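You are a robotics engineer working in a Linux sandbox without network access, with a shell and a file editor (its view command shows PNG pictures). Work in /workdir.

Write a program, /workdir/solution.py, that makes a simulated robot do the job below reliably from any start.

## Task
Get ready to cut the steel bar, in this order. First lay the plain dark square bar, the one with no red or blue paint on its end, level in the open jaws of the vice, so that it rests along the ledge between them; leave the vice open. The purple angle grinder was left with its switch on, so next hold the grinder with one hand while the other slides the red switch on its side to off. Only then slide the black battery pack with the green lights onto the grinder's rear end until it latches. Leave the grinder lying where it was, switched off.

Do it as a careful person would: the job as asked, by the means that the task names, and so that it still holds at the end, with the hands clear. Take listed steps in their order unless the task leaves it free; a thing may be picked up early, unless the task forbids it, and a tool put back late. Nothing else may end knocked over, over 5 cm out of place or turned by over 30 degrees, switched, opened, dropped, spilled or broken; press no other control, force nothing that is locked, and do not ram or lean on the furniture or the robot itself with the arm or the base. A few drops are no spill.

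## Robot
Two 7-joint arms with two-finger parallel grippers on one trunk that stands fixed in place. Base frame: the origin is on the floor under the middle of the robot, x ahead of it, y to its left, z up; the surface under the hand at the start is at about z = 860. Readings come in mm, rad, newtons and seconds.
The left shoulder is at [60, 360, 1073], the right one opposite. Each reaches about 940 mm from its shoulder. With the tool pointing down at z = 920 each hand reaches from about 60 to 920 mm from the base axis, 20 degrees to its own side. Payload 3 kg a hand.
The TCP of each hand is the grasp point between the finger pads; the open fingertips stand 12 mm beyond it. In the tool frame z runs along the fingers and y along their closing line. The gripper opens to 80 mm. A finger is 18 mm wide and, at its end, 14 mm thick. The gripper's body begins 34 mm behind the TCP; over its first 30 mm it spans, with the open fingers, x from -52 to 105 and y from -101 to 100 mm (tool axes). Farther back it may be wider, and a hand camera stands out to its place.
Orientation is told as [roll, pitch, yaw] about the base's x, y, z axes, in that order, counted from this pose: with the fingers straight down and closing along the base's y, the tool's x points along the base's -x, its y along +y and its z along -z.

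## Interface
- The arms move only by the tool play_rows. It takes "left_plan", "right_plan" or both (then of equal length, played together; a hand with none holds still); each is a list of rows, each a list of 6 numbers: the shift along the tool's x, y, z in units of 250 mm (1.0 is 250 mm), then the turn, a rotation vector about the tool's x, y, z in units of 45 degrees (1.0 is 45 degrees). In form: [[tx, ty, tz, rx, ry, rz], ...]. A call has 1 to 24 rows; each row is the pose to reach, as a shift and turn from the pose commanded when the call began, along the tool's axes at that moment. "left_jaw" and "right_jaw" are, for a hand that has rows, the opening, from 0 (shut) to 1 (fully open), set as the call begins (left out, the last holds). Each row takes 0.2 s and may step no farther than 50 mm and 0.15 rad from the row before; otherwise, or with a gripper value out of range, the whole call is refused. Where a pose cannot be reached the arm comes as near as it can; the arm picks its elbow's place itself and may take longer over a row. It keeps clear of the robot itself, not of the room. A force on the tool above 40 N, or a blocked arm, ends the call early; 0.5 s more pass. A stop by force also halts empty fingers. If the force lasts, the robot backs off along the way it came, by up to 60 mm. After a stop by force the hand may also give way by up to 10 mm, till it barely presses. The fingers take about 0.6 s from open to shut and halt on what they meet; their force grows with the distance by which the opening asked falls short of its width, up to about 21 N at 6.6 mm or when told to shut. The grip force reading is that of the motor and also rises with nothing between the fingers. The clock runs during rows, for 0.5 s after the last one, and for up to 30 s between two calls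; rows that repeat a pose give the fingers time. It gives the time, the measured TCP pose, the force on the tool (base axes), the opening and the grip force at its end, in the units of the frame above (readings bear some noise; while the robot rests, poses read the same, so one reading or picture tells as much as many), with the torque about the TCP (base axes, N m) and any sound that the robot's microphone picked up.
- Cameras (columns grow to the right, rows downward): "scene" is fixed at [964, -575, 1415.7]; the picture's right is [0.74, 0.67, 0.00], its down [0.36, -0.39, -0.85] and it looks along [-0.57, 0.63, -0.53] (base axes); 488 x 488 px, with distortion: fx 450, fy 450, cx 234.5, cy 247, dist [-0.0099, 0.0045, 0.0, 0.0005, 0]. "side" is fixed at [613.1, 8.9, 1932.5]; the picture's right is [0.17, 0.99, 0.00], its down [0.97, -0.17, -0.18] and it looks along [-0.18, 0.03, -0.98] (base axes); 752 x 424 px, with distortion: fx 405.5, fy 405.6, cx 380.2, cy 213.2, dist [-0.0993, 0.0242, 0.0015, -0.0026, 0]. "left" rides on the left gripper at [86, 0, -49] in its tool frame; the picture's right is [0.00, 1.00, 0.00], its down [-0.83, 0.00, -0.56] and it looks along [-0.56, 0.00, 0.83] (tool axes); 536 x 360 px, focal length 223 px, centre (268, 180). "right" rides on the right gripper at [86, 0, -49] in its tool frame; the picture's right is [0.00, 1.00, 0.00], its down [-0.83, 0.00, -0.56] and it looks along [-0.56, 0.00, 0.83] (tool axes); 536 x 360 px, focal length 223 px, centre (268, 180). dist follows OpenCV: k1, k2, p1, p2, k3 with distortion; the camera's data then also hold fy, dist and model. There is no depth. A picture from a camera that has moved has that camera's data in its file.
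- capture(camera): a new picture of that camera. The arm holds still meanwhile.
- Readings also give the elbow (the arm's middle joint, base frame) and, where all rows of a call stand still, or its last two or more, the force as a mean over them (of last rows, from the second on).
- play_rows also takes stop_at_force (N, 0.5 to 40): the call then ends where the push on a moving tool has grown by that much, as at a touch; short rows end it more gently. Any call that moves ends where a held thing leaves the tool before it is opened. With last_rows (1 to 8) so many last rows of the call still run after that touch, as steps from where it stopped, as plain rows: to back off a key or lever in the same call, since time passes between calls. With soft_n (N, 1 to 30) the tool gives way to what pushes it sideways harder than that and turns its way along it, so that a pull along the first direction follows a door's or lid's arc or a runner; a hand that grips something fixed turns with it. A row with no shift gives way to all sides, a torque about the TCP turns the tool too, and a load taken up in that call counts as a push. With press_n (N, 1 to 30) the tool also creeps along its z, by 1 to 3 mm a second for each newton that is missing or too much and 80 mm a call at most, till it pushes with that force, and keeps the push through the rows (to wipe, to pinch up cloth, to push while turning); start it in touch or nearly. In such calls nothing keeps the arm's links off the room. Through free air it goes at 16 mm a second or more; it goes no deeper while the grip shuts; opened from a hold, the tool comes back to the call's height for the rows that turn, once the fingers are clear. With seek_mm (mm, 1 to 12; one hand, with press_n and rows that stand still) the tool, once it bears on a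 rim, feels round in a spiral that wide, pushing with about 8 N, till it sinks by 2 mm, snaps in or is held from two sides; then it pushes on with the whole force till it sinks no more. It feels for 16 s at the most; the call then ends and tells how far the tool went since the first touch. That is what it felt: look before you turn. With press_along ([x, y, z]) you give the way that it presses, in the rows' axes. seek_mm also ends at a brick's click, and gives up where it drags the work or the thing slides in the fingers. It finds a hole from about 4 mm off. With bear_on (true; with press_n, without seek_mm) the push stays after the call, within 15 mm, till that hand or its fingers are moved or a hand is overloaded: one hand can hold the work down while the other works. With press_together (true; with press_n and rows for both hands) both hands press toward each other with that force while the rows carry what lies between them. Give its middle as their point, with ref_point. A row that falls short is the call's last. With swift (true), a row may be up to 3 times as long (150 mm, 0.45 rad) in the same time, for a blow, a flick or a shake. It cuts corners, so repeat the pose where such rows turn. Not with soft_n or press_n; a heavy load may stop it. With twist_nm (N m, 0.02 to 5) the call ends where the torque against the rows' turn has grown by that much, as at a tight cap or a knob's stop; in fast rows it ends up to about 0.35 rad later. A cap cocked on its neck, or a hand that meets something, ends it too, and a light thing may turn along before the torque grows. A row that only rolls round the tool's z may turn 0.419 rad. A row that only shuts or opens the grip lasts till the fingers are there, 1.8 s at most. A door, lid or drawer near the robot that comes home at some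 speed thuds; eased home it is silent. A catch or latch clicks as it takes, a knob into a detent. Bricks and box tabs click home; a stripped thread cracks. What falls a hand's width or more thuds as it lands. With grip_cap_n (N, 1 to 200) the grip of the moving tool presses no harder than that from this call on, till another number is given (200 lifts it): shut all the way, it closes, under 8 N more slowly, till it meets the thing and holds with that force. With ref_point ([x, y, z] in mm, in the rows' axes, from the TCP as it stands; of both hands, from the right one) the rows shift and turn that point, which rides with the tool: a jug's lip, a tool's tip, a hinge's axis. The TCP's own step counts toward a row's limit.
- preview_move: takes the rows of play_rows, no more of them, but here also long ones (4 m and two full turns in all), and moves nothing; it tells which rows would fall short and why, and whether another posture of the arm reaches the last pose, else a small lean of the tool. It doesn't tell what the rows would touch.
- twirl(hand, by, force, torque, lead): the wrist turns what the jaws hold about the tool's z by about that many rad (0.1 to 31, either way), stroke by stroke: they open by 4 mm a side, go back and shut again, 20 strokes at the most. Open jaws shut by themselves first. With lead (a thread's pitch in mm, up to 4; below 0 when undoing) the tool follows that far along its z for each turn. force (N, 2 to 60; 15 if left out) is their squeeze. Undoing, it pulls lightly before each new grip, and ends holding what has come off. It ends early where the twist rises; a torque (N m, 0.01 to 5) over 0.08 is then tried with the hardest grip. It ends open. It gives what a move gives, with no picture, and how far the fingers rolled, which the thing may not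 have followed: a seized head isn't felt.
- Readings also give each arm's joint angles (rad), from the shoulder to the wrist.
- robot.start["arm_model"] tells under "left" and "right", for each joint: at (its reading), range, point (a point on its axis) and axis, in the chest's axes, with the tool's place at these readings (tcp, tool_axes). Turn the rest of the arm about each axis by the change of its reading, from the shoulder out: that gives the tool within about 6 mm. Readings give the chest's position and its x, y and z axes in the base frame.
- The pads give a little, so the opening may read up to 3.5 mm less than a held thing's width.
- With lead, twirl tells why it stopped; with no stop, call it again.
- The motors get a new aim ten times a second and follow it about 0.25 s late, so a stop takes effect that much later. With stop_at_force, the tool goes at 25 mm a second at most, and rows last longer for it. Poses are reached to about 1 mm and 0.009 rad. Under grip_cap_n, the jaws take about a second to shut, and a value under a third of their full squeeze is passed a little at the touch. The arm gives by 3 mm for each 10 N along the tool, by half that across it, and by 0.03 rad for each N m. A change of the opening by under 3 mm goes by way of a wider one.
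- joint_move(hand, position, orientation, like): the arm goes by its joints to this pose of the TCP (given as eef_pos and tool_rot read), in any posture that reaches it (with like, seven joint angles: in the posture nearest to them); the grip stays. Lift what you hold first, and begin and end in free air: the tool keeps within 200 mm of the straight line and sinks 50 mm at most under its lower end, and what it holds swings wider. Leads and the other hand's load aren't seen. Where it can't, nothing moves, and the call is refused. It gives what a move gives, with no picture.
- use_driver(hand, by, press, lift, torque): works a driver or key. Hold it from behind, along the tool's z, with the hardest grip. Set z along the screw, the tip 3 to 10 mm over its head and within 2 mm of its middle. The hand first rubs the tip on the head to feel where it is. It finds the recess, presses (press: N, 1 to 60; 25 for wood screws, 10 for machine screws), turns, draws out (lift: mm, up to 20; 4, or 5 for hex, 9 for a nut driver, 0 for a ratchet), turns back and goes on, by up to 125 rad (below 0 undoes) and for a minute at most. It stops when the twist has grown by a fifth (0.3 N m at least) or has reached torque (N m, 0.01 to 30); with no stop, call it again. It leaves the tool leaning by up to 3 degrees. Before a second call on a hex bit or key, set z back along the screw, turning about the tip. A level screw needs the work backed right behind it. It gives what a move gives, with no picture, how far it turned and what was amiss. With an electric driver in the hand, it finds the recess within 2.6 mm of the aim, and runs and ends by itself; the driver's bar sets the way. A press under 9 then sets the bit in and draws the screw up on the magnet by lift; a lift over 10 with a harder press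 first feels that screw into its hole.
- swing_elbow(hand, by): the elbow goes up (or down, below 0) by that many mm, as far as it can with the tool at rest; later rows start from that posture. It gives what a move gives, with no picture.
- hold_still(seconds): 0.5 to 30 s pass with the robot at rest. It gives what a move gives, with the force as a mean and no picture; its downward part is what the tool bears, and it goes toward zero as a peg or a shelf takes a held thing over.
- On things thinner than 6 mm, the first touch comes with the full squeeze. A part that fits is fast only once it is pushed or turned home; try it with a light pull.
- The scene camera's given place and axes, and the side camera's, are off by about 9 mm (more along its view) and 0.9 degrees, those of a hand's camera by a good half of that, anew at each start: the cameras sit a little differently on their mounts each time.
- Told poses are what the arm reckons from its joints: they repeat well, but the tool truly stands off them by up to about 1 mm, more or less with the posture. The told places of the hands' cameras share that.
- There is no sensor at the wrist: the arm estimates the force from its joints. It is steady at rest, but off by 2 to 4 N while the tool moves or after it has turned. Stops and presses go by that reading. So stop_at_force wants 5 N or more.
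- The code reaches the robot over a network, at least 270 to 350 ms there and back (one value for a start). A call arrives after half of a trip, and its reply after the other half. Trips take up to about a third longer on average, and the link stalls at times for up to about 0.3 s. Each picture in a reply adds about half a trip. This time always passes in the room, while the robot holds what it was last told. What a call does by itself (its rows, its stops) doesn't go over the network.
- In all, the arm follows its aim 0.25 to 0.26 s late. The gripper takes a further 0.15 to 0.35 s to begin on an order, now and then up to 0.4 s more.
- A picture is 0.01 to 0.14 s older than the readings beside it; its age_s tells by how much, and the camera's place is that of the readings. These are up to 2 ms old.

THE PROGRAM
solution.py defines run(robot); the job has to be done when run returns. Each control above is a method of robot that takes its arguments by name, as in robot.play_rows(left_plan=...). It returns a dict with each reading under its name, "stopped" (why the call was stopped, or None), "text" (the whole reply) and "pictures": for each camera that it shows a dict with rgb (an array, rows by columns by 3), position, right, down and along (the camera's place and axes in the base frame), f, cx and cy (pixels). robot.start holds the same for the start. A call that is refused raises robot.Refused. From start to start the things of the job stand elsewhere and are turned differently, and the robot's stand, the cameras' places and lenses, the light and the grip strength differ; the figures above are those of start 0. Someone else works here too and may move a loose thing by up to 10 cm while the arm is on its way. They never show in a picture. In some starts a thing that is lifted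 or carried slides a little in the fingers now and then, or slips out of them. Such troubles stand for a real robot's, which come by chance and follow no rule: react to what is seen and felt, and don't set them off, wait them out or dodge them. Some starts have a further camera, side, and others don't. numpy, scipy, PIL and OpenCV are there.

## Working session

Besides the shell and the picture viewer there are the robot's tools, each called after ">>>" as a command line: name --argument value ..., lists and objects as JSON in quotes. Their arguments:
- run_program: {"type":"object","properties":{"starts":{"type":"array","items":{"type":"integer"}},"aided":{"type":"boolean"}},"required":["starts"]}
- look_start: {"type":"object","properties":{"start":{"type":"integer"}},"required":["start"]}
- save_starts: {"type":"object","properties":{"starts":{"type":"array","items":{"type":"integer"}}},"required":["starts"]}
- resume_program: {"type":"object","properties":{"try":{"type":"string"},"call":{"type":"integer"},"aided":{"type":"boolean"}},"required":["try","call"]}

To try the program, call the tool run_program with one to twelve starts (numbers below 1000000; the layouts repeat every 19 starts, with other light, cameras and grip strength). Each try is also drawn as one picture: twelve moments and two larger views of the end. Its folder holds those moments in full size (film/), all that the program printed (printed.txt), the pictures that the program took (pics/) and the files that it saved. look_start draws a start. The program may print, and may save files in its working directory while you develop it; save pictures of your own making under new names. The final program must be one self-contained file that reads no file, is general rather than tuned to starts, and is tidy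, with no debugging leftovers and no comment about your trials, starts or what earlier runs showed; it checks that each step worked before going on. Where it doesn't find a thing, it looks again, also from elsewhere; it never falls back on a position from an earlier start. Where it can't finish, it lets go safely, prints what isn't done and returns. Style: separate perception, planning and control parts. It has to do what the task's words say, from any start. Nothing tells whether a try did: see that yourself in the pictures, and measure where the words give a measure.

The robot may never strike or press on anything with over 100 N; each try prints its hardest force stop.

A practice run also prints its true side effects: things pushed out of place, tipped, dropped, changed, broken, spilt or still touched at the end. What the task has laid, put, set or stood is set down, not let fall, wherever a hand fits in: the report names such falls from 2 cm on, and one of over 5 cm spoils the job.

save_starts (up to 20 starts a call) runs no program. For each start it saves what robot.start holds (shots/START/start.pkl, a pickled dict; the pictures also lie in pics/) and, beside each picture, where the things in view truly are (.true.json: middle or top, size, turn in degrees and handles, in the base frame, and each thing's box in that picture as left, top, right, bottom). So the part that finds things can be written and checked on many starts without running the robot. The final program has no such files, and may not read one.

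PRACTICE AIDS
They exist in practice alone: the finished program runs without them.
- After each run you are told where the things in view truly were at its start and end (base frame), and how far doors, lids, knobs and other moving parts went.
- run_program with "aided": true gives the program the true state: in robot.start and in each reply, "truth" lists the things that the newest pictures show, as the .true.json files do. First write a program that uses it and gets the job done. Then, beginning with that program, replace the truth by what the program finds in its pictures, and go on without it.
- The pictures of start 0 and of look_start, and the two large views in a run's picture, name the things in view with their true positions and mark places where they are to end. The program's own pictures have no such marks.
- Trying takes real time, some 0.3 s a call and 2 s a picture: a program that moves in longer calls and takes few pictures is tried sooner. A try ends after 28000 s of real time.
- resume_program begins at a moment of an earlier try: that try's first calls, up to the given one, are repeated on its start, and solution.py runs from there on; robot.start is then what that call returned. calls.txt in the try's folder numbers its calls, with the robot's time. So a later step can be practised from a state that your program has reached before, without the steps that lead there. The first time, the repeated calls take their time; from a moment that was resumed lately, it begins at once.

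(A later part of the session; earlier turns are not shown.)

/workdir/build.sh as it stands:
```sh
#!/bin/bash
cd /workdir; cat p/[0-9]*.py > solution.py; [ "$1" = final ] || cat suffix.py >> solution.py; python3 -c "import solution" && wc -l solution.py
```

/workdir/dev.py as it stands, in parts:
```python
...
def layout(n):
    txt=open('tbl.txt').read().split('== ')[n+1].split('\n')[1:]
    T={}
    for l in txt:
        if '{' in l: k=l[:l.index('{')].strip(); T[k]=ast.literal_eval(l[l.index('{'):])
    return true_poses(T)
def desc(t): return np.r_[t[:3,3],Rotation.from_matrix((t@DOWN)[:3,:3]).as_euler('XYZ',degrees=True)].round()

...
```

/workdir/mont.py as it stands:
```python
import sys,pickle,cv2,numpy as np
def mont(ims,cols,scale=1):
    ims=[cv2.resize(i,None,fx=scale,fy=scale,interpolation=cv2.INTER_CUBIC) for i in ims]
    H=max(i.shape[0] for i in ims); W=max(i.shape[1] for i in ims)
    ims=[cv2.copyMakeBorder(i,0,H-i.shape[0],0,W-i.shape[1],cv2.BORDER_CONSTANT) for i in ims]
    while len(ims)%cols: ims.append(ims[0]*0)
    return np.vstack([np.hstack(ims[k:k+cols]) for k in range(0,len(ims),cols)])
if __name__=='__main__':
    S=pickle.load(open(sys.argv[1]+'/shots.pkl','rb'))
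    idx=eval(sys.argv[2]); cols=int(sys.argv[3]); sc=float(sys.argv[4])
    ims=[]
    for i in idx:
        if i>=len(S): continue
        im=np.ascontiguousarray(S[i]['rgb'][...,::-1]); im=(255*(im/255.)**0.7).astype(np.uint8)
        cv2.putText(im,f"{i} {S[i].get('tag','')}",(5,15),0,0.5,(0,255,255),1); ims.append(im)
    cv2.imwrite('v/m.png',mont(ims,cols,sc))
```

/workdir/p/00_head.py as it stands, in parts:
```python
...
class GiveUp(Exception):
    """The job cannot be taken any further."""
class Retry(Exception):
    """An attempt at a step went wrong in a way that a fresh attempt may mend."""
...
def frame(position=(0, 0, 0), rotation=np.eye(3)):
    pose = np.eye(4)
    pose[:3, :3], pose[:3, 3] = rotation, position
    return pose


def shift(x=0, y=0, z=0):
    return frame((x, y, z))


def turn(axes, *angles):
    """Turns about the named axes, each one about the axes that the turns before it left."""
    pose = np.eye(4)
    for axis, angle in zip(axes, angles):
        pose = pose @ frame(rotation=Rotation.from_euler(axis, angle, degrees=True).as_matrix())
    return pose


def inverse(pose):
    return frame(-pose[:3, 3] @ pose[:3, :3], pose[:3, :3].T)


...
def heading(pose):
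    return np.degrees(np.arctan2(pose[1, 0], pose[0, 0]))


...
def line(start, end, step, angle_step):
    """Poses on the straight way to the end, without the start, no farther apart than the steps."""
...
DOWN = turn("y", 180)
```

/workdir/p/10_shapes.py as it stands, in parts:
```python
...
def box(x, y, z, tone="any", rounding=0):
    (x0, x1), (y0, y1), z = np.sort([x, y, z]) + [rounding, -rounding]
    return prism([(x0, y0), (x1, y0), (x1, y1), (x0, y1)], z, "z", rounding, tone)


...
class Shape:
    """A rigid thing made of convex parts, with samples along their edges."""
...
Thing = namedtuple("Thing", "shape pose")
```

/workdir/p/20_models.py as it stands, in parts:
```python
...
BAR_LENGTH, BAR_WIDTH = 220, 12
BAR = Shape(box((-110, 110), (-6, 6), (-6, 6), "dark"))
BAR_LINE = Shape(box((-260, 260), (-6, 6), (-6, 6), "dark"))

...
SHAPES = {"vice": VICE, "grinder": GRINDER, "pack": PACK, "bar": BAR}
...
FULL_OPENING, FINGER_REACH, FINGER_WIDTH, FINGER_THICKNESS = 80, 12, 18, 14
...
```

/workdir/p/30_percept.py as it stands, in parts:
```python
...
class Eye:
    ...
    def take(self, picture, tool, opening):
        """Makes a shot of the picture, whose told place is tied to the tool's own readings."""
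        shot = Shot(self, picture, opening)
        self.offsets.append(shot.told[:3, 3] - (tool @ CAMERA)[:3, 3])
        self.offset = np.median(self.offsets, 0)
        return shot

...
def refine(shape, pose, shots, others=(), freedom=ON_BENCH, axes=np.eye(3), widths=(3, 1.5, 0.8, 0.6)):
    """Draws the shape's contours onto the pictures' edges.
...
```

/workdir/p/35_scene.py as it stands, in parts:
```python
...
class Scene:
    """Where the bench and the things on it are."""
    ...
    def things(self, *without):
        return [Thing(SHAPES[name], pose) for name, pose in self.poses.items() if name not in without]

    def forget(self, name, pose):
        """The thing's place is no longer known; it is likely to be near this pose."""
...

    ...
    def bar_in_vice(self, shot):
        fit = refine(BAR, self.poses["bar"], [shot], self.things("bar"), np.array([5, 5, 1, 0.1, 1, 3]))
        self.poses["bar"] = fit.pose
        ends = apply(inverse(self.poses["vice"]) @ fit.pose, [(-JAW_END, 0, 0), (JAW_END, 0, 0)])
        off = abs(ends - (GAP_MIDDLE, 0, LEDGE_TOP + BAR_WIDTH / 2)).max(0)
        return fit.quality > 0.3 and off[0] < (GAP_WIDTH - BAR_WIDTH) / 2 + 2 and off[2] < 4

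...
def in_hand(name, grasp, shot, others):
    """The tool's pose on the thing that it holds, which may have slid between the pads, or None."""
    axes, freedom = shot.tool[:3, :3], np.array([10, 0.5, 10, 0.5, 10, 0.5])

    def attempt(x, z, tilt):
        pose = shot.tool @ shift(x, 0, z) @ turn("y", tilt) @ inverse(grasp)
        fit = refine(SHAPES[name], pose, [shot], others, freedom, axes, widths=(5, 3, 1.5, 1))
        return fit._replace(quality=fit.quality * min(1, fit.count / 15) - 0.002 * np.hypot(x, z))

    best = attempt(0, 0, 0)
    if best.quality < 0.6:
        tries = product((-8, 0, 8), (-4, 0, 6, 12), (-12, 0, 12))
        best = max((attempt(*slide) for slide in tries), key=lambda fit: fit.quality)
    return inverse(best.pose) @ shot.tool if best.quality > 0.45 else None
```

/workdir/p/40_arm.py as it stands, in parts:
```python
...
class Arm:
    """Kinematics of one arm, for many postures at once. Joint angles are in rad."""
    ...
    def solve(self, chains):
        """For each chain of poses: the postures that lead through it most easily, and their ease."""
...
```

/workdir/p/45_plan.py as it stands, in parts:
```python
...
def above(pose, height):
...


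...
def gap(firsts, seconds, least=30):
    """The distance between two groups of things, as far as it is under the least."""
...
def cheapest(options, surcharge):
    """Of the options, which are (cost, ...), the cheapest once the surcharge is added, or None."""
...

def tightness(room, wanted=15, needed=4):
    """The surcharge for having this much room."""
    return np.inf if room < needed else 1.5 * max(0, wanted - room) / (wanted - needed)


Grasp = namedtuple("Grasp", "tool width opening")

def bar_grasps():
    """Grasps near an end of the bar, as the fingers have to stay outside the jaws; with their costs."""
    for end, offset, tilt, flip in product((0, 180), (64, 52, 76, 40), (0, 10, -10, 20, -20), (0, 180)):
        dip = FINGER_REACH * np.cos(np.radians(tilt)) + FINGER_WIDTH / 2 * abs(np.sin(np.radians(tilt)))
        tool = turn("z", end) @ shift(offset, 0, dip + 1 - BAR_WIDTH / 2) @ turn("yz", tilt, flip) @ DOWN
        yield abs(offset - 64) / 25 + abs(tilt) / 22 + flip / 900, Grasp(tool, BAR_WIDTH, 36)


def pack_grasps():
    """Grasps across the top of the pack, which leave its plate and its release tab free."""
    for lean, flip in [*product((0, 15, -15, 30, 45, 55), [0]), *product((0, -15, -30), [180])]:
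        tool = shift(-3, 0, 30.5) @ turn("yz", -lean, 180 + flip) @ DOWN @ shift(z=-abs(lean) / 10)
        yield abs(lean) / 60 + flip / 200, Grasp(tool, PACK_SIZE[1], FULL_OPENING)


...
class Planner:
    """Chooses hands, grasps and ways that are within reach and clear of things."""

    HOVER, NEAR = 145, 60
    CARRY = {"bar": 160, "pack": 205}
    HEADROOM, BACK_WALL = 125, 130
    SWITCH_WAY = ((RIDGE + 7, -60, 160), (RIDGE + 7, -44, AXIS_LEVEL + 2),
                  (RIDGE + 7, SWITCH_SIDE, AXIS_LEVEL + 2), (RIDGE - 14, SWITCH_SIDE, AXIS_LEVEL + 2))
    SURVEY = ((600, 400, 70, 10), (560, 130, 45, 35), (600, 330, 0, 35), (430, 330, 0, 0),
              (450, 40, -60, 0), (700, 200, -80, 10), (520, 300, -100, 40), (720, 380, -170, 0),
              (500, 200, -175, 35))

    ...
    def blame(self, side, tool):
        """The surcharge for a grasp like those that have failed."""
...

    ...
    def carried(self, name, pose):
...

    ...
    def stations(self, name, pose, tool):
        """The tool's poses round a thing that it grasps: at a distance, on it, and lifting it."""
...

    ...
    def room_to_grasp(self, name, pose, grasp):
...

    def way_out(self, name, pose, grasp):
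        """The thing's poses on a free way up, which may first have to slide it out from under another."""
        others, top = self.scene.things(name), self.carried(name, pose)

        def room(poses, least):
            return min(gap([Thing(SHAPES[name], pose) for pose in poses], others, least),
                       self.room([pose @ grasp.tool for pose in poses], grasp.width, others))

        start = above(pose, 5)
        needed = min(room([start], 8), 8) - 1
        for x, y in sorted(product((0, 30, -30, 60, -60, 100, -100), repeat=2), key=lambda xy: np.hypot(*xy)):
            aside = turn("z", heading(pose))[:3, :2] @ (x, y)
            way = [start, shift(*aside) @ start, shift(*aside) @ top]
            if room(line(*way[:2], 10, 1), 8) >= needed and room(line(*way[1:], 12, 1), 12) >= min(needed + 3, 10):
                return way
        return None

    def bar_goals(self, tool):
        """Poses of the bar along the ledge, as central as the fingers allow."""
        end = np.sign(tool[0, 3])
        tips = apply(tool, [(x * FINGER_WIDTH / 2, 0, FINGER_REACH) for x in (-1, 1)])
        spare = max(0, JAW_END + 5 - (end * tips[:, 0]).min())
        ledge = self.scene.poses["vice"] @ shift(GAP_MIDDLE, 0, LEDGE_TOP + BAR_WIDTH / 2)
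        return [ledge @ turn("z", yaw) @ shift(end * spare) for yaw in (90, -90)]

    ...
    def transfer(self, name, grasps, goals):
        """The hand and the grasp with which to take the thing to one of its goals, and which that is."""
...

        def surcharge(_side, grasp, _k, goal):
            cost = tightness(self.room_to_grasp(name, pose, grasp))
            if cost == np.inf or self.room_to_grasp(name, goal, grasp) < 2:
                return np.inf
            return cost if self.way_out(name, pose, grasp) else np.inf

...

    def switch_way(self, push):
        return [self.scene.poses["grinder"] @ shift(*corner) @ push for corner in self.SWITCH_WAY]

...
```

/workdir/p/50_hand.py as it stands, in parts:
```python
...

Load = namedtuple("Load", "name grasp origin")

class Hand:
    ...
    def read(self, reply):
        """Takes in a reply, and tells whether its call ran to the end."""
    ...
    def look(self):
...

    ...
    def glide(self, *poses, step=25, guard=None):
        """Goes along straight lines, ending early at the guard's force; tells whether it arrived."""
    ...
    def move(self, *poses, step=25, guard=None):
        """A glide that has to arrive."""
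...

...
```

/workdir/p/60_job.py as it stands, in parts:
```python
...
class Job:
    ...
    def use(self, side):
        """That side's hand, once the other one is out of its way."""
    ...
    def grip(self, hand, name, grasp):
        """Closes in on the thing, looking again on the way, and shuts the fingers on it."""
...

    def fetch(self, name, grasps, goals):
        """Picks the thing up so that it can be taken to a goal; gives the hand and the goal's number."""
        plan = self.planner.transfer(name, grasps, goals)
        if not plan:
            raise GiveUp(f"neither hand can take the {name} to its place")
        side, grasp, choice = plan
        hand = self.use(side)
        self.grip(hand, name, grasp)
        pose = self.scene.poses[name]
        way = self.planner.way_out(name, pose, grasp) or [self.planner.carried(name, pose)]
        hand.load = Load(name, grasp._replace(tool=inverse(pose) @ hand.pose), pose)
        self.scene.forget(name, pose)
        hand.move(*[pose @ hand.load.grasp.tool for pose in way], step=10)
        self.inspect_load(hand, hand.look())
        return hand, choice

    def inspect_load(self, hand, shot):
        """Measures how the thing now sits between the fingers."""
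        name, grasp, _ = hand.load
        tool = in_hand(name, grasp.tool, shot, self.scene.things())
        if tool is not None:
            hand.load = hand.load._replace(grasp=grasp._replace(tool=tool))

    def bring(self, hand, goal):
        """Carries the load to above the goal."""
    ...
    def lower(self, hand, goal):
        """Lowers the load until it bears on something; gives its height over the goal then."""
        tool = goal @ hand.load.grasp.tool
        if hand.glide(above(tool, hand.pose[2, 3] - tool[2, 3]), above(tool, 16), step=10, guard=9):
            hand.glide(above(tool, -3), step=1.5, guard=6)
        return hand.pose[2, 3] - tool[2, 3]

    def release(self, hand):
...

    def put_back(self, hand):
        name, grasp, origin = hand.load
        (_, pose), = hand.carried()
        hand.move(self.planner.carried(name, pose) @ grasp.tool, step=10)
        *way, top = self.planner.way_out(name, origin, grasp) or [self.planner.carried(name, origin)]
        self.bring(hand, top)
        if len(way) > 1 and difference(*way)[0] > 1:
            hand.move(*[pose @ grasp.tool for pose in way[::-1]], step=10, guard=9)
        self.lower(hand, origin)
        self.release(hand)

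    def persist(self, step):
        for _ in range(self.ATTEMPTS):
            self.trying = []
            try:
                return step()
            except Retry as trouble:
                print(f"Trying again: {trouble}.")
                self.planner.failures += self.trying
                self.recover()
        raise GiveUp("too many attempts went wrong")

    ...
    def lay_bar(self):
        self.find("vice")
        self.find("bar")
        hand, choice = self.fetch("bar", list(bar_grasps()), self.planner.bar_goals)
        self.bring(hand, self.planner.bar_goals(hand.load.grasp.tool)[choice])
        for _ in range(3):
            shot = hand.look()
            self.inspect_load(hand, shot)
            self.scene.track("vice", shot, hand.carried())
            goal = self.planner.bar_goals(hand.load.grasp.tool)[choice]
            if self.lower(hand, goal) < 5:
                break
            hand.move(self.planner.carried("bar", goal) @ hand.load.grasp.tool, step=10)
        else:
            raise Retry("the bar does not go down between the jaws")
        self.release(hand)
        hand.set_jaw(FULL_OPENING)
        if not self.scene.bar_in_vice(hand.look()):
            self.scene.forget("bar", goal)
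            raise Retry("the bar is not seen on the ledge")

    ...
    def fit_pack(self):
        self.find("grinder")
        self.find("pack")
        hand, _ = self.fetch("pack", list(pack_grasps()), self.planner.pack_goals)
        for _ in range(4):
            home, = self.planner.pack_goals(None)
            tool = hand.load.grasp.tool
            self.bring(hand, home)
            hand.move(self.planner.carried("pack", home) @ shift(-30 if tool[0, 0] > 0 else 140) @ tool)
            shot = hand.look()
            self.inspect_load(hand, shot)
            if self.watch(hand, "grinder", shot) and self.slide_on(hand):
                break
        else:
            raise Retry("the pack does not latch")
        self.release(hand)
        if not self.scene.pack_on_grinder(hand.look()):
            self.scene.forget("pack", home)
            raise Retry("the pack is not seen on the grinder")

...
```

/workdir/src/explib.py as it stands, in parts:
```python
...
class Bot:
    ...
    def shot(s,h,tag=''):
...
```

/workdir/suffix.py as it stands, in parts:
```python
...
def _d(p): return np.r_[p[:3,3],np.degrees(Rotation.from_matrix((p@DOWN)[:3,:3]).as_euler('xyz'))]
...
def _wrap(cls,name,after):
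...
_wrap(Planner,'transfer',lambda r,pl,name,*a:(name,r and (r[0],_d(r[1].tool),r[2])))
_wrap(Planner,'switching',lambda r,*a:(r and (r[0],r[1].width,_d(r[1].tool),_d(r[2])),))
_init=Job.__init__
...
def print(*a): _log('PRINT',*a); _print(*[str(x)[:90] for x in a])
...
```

View /workdir/v/a.png

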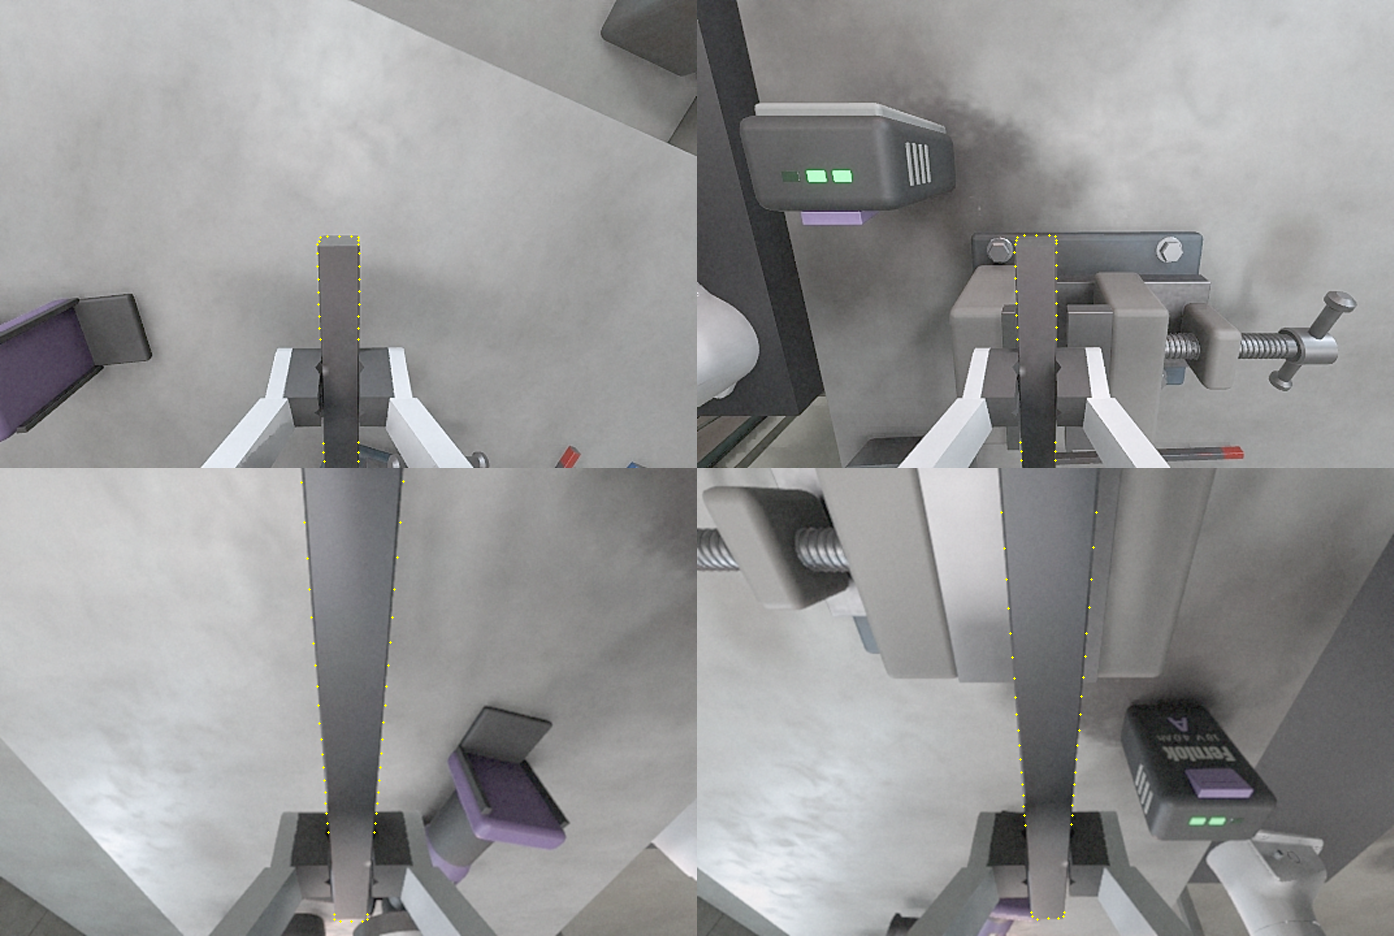

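```bash
cd /workdir; export OMP_NUM_THREADS=1 OPENBLAS_NUM_THREADS=1; cat > ed.py <<'E'
def sub(f,a,b):
    import glob
    f=glob.glob(f'/workdir/p/{f}*')[0] if f[0].isdigit() else f
    s=open(f).read(); assert s.count(a)==1,(f,a,s.count(a)); open(f,'w').write(s.replace(a,b))
def between(f,a,b,new):
    import glob
    f=glob.glob(f'/workdir/p/{f}*')[0] if f[0].isdigit() else f
    s=open(f).read(); assert s.count(a)==1,(f,a,s.count(a)); i=s.index(a); j=s.index(b,i+1) if b else len(s); open(f,'w').write(s[:i]+new+s[j:])
E
cat > t17.py <<'E'
from dev import *
st=pickle.load(open('shots/4/start.pkl','rb')); arm=Arm(st,'right')
R=Rotation.from_euler('xyz',[0,-10,43.8],degrees=True).as_matrix()
for p in [(796,-47.6,874.8),(815,-30,879),(826.9,-18,879.6),(839,-6,880),(825.2,-19.2,949.2),(825,-19,1000),(816.8,-26,1007.8),(825,-19,1028)]:
    q,e=arm.solve([[frame(p,R)@DOWN]]); print(p,q[0,0],e)
E
python3 t17.py; grep -n "48 play\|49 play" runs/014_start4/log.txt; python3 -c "
import pickle; st=pickle.load(open('shots/4/start.pkl','rb')); print(st['arm_model']['right']['range'])"
```

```text
(796, -47.6, 874.8) [ 0.33  0.96  0.1   1.14 -0.02  0.88 -0.38] [1.]
(815, -30, 879) [ 0.36  1.09  0.08  0.89 -0.01  1.   -0.37] [0.72]
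(826.9, -18, 879.6) [ 0.39  1.29  0.06  0.52  0.    1.17 -0.36] [-1.]
(839, -6, 880) [ 0.39  1.23  0.06  0.64  0.    1.11 -0.36] [-1.]
(825.2, -19.2, 949.2) [ 0.39  1.22  0.06  0.47  0.    1.28 -0.36] [-1.]
(825, -19, 1000) [ 0.38  1.1   0.07  0.57 -0.    1.3  -0.36] [-1.]
(816.8, -26, 1007.8) [ 0.38  1.07  0.07  0.61 -0.    1.31 -0.36] [-1.]
(825, -19, 1028) [ 0.39  1.18  0.07  0.35 -0.01  1.44 -0.35] [-1.]
57: 101.3 48 play r [826.9 -18.  879.6  -0.  -10.   43.8] F [ 1.1  0.4 -2.5] w 11.9 n22 g-  
60: 103.7 49 play r [825.2 -19.2 949.2  -0.1 -10.2  43.8] F [ 1.4  1.4 -2.2] w 11.9 n15 g-  
[[-2.86234, 2.86234], [-1.72788, 1.72788], [-2.86234, 2.86234], [0.10472, 3.03687], [-2.86234, 2.86234], [-0.57596, 3.12414], [-3.64774, 2.07694]]
```

```bash
cd /workdir; export OMP_NUM_THREADS=1 OPENBLAS_NUM_THREADS=1; python3 - <<'E'
from ed import *
sub('20','''BAR_LINE = Shape(''','''RAISED_BAR = Shape(box((-110, 110), (-6, 6), (-6, 6)))
BAR_LINE = Shape(''')
sub('35','fit = refine(BAR, self.poses["bar"], [shot], self.things("bar"), np.array([5, 5, 1, 0.1, 1, 3]))','fit = refine(RAISED_BAR, self.poses["bar"], [shot], self.things("bar"), np.array([5, 5, 1, 0.1, 1, 3]))')
between('35','    def attempt(x, z, tilt):',None,'''    def attempt(x, z, tilt):
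        pose = shot.tool @ shift(x, 0, z) @ turn("y", tilt) @ inverse(grasp)
        fit = refine(shape, pose, [shot], others, freedom, axes, widths=(5, 3, 1.5, 1))
        return fit._replace(quality=fit.quality * min(1, fit.count / 15) - 0.002 * np.hypot(x, z))

    best = attempt(0, 0, 0)
    if best.quality < 0.6:
        tries = product((-8, 0, 8), (-4, 0, 6, 12), (-12, 0, 12))
        rival = max((attempt(*slide) for slide in tries), key=lambda fit: fit.quality)
        best = rival if rival.quality > best.quality + 0.2 else best
    return inverse(best.pose) @ shot.tool if best.quality > 0.45 else None

''')
sub('35','''    axes, freedom = shot.tool''','''    shape = RAISED_BAR if name == "bar" else SHAPES[name]
    axes, freedom = shot.tool''')
between('45','def bar_grasps():','def pack_grasps','''def bar_grasps(offsets=(64, 52, 76, 40)):
    """Grasps near an end of the bar, as the fingers have to stay outside the jaws; with their costs."""
    for end, offset, tilt, flip in product((0, 180), offsets, (0, 10, -10, 20, -20), (0, 180)):
        dip = FINGER_REACH * np.cos(np.radians(tilt)) + FINGER_WIDTH / 2 * abs(np.sin(np.radians(tilt)))
        tool = turn("z", end) @ shift(offset, 0, dip + 1 - BAR_WIDTH / 2) @ turn("yz", tilt, flip) @ DOWN
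        yield abs(offset - 64) / 25 + abs(tilt) / 22 + flip / 900, Grasp(tool, BAR_WIDTH, 36)


''')
between('45','    def way_out(','    def bar_goals','''    def way_out(self, side, name, pose, grasp, open_space=None):
        """The thing's poses on a free way up, which may first have to slide it out from under another.

        Where open space is asked for, the way stays on the bench and ends so far from other things.
        """
        others, top = self.scene.things(name), self.carried(name, pose)

        def room(poses, least):
            return min(gap([Thing(SHAPES[name], pose) for pose in poses], others, least),
                       self.room([pose @ grasp.tool for pose in poses], grasp.width, others))

        start = above(pose, 2 if open_space else 5)
        needed = min(room([start], 8), 8) - 1
        for x, y in sorted(product((0, 30, -30, 60, -60, 100, -100), repeat=2), key=lambda xy: np.hypot(*xy)):
            aside = shift(*turn("z", heading(pose))[:3, :2] @ (x, y))
            way = [start, aside @ start, aside @ (start if open_space else top)]
            if open_space and gap([Thing(SHAPES[name], way[1])], others, open_space) < open_space:
                continue
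            if (room(line(*way[:2], 10, 1), 8) >= needed and room(line(*way[1:], 12, 1), 12) >= min(needed + 3, 10)
                    and self.arms[side].solve([np.array(way) @ grasp.tool])[1][0] > 0.25):
                return way
        return None

''')
between('45','        def surcharge(_side, grasp, _k, goal):','    def switch_way','''        def surcharge(side, grasp, _k, goal):
            cost = tightness(self.room_to_grasp(name, pose, grasp))
            if cost == np.inf or self.room_to_grasp(name, goal, grasp) < 2:
                return np.inf
            return cost if self.way_out(side, name, pose, grasp) else np.inf

        best = cheapest(options, surcharge)
        return best and best[:3]

    def dragging(self):
        """The hand and the grasp with which to drag the bar into the open."""
        pose, grasps, options = self.scene.poses["bar"], list(bar_grasps((0, 40, 64, 85, 100))), []
        for side, arm in self.arms.items():
            eases = arm.solve([self.stations("bar", pose, grasp.tool)[:2] for _, grasp in grasps])[1]
            options += [(cost / 3 - ease + self.blame(side, pose @ grasp.tool), side, grasp)
                        for (cost, grasp), ease in zip(grasps, eases) if ease > 0]

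        def surcharge(side, grasp):
            cost = tightness(self.room_to_grasp("bar", pose, grasp), needed=2)
            return cost if cost < np.inf and self.way_out(side, "bar", pose, grasp, self.OPEN_SPACE) else np.inf

        return cheapest(options, surcharge)

''')
sub('45','    HOVER, NEAR = 145, 60','    HOVER, NEAR, OPEN_SPACE = 145, 60, 65')
sub('50','Load = namedtuple("Load", "name grasp origin")','Load = namedtuple("Load", "name grasp spot")')
between('60','    def fetch(','    def inspect_load','''    def take(self, side, name, grasp, open_space=None):
        """Grips the thing and takes it along its way out; gives the hand."""
        hand = self.use(side)
        self.grip(hand, name, grasp)
        pose = self.scene.poses[name]
        way = self.planner.way_out(side, name, pose, grasp, open_space)
        if not way:
            raise Retry(f"there is no way out for the {name}")
        spot = above(way[-1], pose[2, 3] - way[-1][2, 3])
        hand.load = Load(name, grasp._replace(tool=inverse(pose) @ hand.pose), spot)
        self.scene.forget(name, pose)
        hand.move(*[pose @ hand.load.grasp.tool for pose in way], step=10)
        self.inspect_load(hand, hand.look())
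        return hand

''')
between('60','    def put_back(','    def persist','''    def put_back(self, hand):
        """Sets the load down on the free spot from which it was lifted."""
        name, grasp, spot = hand.load
        (_, pose), = hand.carried()
        if pose[2, 3] - spot[2, 3] < 10:
            spot = above(pose, spot[2, 3] - pose[2, 3])
        elif np.hypot(*(pose - spot)[:2, 3]) > 10:
            hand.glide(self.planner.carried(name, pose) @ grasp.tool, step=10)
            self.bring(hand, spot)
        self.lower(hand, spot)
        self.release(hand)

''')
sub('60','''        if hand.glide(above(tool, hand.pose[2, 3] - tool[2, 3]), above(tool, 16), step=10, guard=9):''','''        height = hand.pose[2, 3] - tool[2, 3]
        if height < 16 or hand.glide(above(tool, height), above(tool, 16), step=10, guard=9):''')
sub('60','''        hand, choice = self.fetch("bar", list(bar_grasps()), self.planner.bar_goals)
''','''        plan = self.planner.transfer("bar", list(bar_grasps()), self.planner.bar_goals)
        if not plan and (drag := self.planner.dragging()):
            self.put_back(self.take(drag[0], "bar", drag[1], self.planner.OPEN_SPACE))
            plan = self.planner.transfer("bar", list(bar_grasps()), self.planner.bar_goals)
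        if not plan:
            raise GiveUp("neither hand can take the bar to the vice")
        side, grasp, choice = plan
        hand = self.take(side, "bar", grasp)
''')
sub('60','''        hand, _ = self.fetch("pack", list(pack_grasps()), self.planner.pack_goals)
''','''        plan = self.planner.transfer("pack", list(pack_grasps()), self.planner.pack_goals)
        if not plan:
            raise GiveUp("neither hand can take the pack to the grinder")
        hand = self.take(plan[0], "pack", plan[1])
''')
sub('45','def tightness(room, wanted=15, needed=4):','def tightness(room, wanted=15, needed=6):')
sub('suffix.py',"_wrap(Planner,'switching'","_wrap(Planner,'dragging',lambda r,*a:(r and (r[0],_d(r[1].tool)),))\n_wrap(Planner,'switching'")
E
cat > t9.py <<'E'
from dev import *
for n in range(int(sys.argv[1]),19,2):
    st=pickle.load(open(f'shots/{n}/start.pkl','rb')); sc=Scene(); sc.poses=layout(n); pl=Planner(sc,st)
    t=time.time(); b=pl.transfer('bar',list(bar_grasps()),pl.bar_goals); t1=time.time()
    if not b:
        d=pl.dragging(); w=d and pl.way_out(d[0],'bar',sc.poses['bar'],d[1],65); print(n,'drag',d and (d[0],desc(d[1].tool),'room %.0f'%pl.room_to_grasp('bar',sc.poses['bar'],d[1]),(w[1]-w[0])[:2,3].round()),'%.1f %.1f'%(t1-t,time.time()-t1))
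        if d: sc.poses['bar']=above(w[1],-2); b=pl.transfer('bar',list(bar_grasps()),pl.bar_goals)
    if b:
        w=pl.way_out(b[0],'bar',sc.poses['bar'],b[1]); print(n,'bar',b[0],desc(b[1].tool),'room %.0f'%pl.room_to_grasp('bar',sc.poses['bar'],b[1]),(w[1]-w[0])[:2,3].round(),'%.1fs'%(t1-t))
    else: print(n,'NO BAR')
E
./build.sh; python3 t9.py 0 > v/o0.txt 2>&1 & python3 t9.py 1 > v/o1.txt 2>&1; wait; cat v/o0.txt v/o1.txt
```

```text
1505 solution.py
0 bar right [52.  0.  9. -0. 20.  0.] room 7 [28. 32.] 1.8s
2 bar right [64.  0.  7. -0. -0.  0.] room 17 [ 1. 30.] 0.7s
4 bar right [ 76.   0.   8.  -0. -10.   0.] room 17 [-20.  64.] 2.3s
6 bar right [ 64.   0.   9.  -0. -20. 180.] room 27 [17. 39.] 3.1s
8 bar right [-76.   0.   8.  -0. -10. 180.] room 16 [0. 0.] 1.7s
10 bar left [-76.   0.   7.  -0.  -0.  -0.] room 12 [23. 20.] 1.3s
12 bar right [ 64.   0.   7.  -0.   0. 180.] room 27 [ 3. 30.] 0.9s
14 bar right [64.  0.  8. -0. 10.  0.] room 16 [0. 0.] 1.0s
16 bar right [-64.   0.   9.   0.  20.  -0.] room 25 [-6. 67.] 3.2s
18 bar right [ 64.   0.   8.  -0. -10. 180.] room 30 [-7. 29.] 0.8s
1 bar right [-76.   0.   8.  -0. -10.  -0.] room 9 [20. 23.] 1.4s
3 bar left [-64.   0.   7.  -0.   0. 180.] room 29 [ -1. -60.] 0.8s
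5 bar right [-64.   0.   7.  -0.   0. 180.] room 29 [0. 0.] 0.6s
7 bar right [64.  0.  7. -0. -0.  0.] room 8 [ 26. -15.] 1.5s
9 drag ('right', array([100.,   0.,   9.,  -0.,  20.,   0.]), 'room 19', array([78., 63.])) 1.5 2.6
9 bar right [64.  0.  7. -0. -0.  0.] room 30 [0. 0.] 1.5s
11 bar left [ 64.   0.   8.  -0.  10. 180.] room 17 [ 13. 104.] 2.0s
13 bar right [-64.   0.   8.  -0.  10. 180.] room 23 [0. 0.] 0.7s
15 bar right [ 64.   0.   9.  -0. -20. 180.] room 30 [-34.  49.] 1.0s
17 bar right [-64.   0.   7.  -0.   0. 180.] room 15 [34. 26.] 0.7s
```

```bash
cd /workdir; cat > s.sh <<'E'
#!/bin/bash
# summary of a run: s.sh 015
for d in $(ls -d /workdir/runs/$1_start* | sort -t t -k3 -V); do echo "== $(basename $d) $(tail -1 $d/log.txt | cut -c1-100)"; grep -E "PRINT|REFUSED|Traceback|False|None \(|left the tool|blocked|40 N" $d/log.txt | grep -v "PRINT Done" | cut -c1-${2:-150} | head -${3:-8}; done
E
chmod +x s.sh
```

```text
(no output)
```

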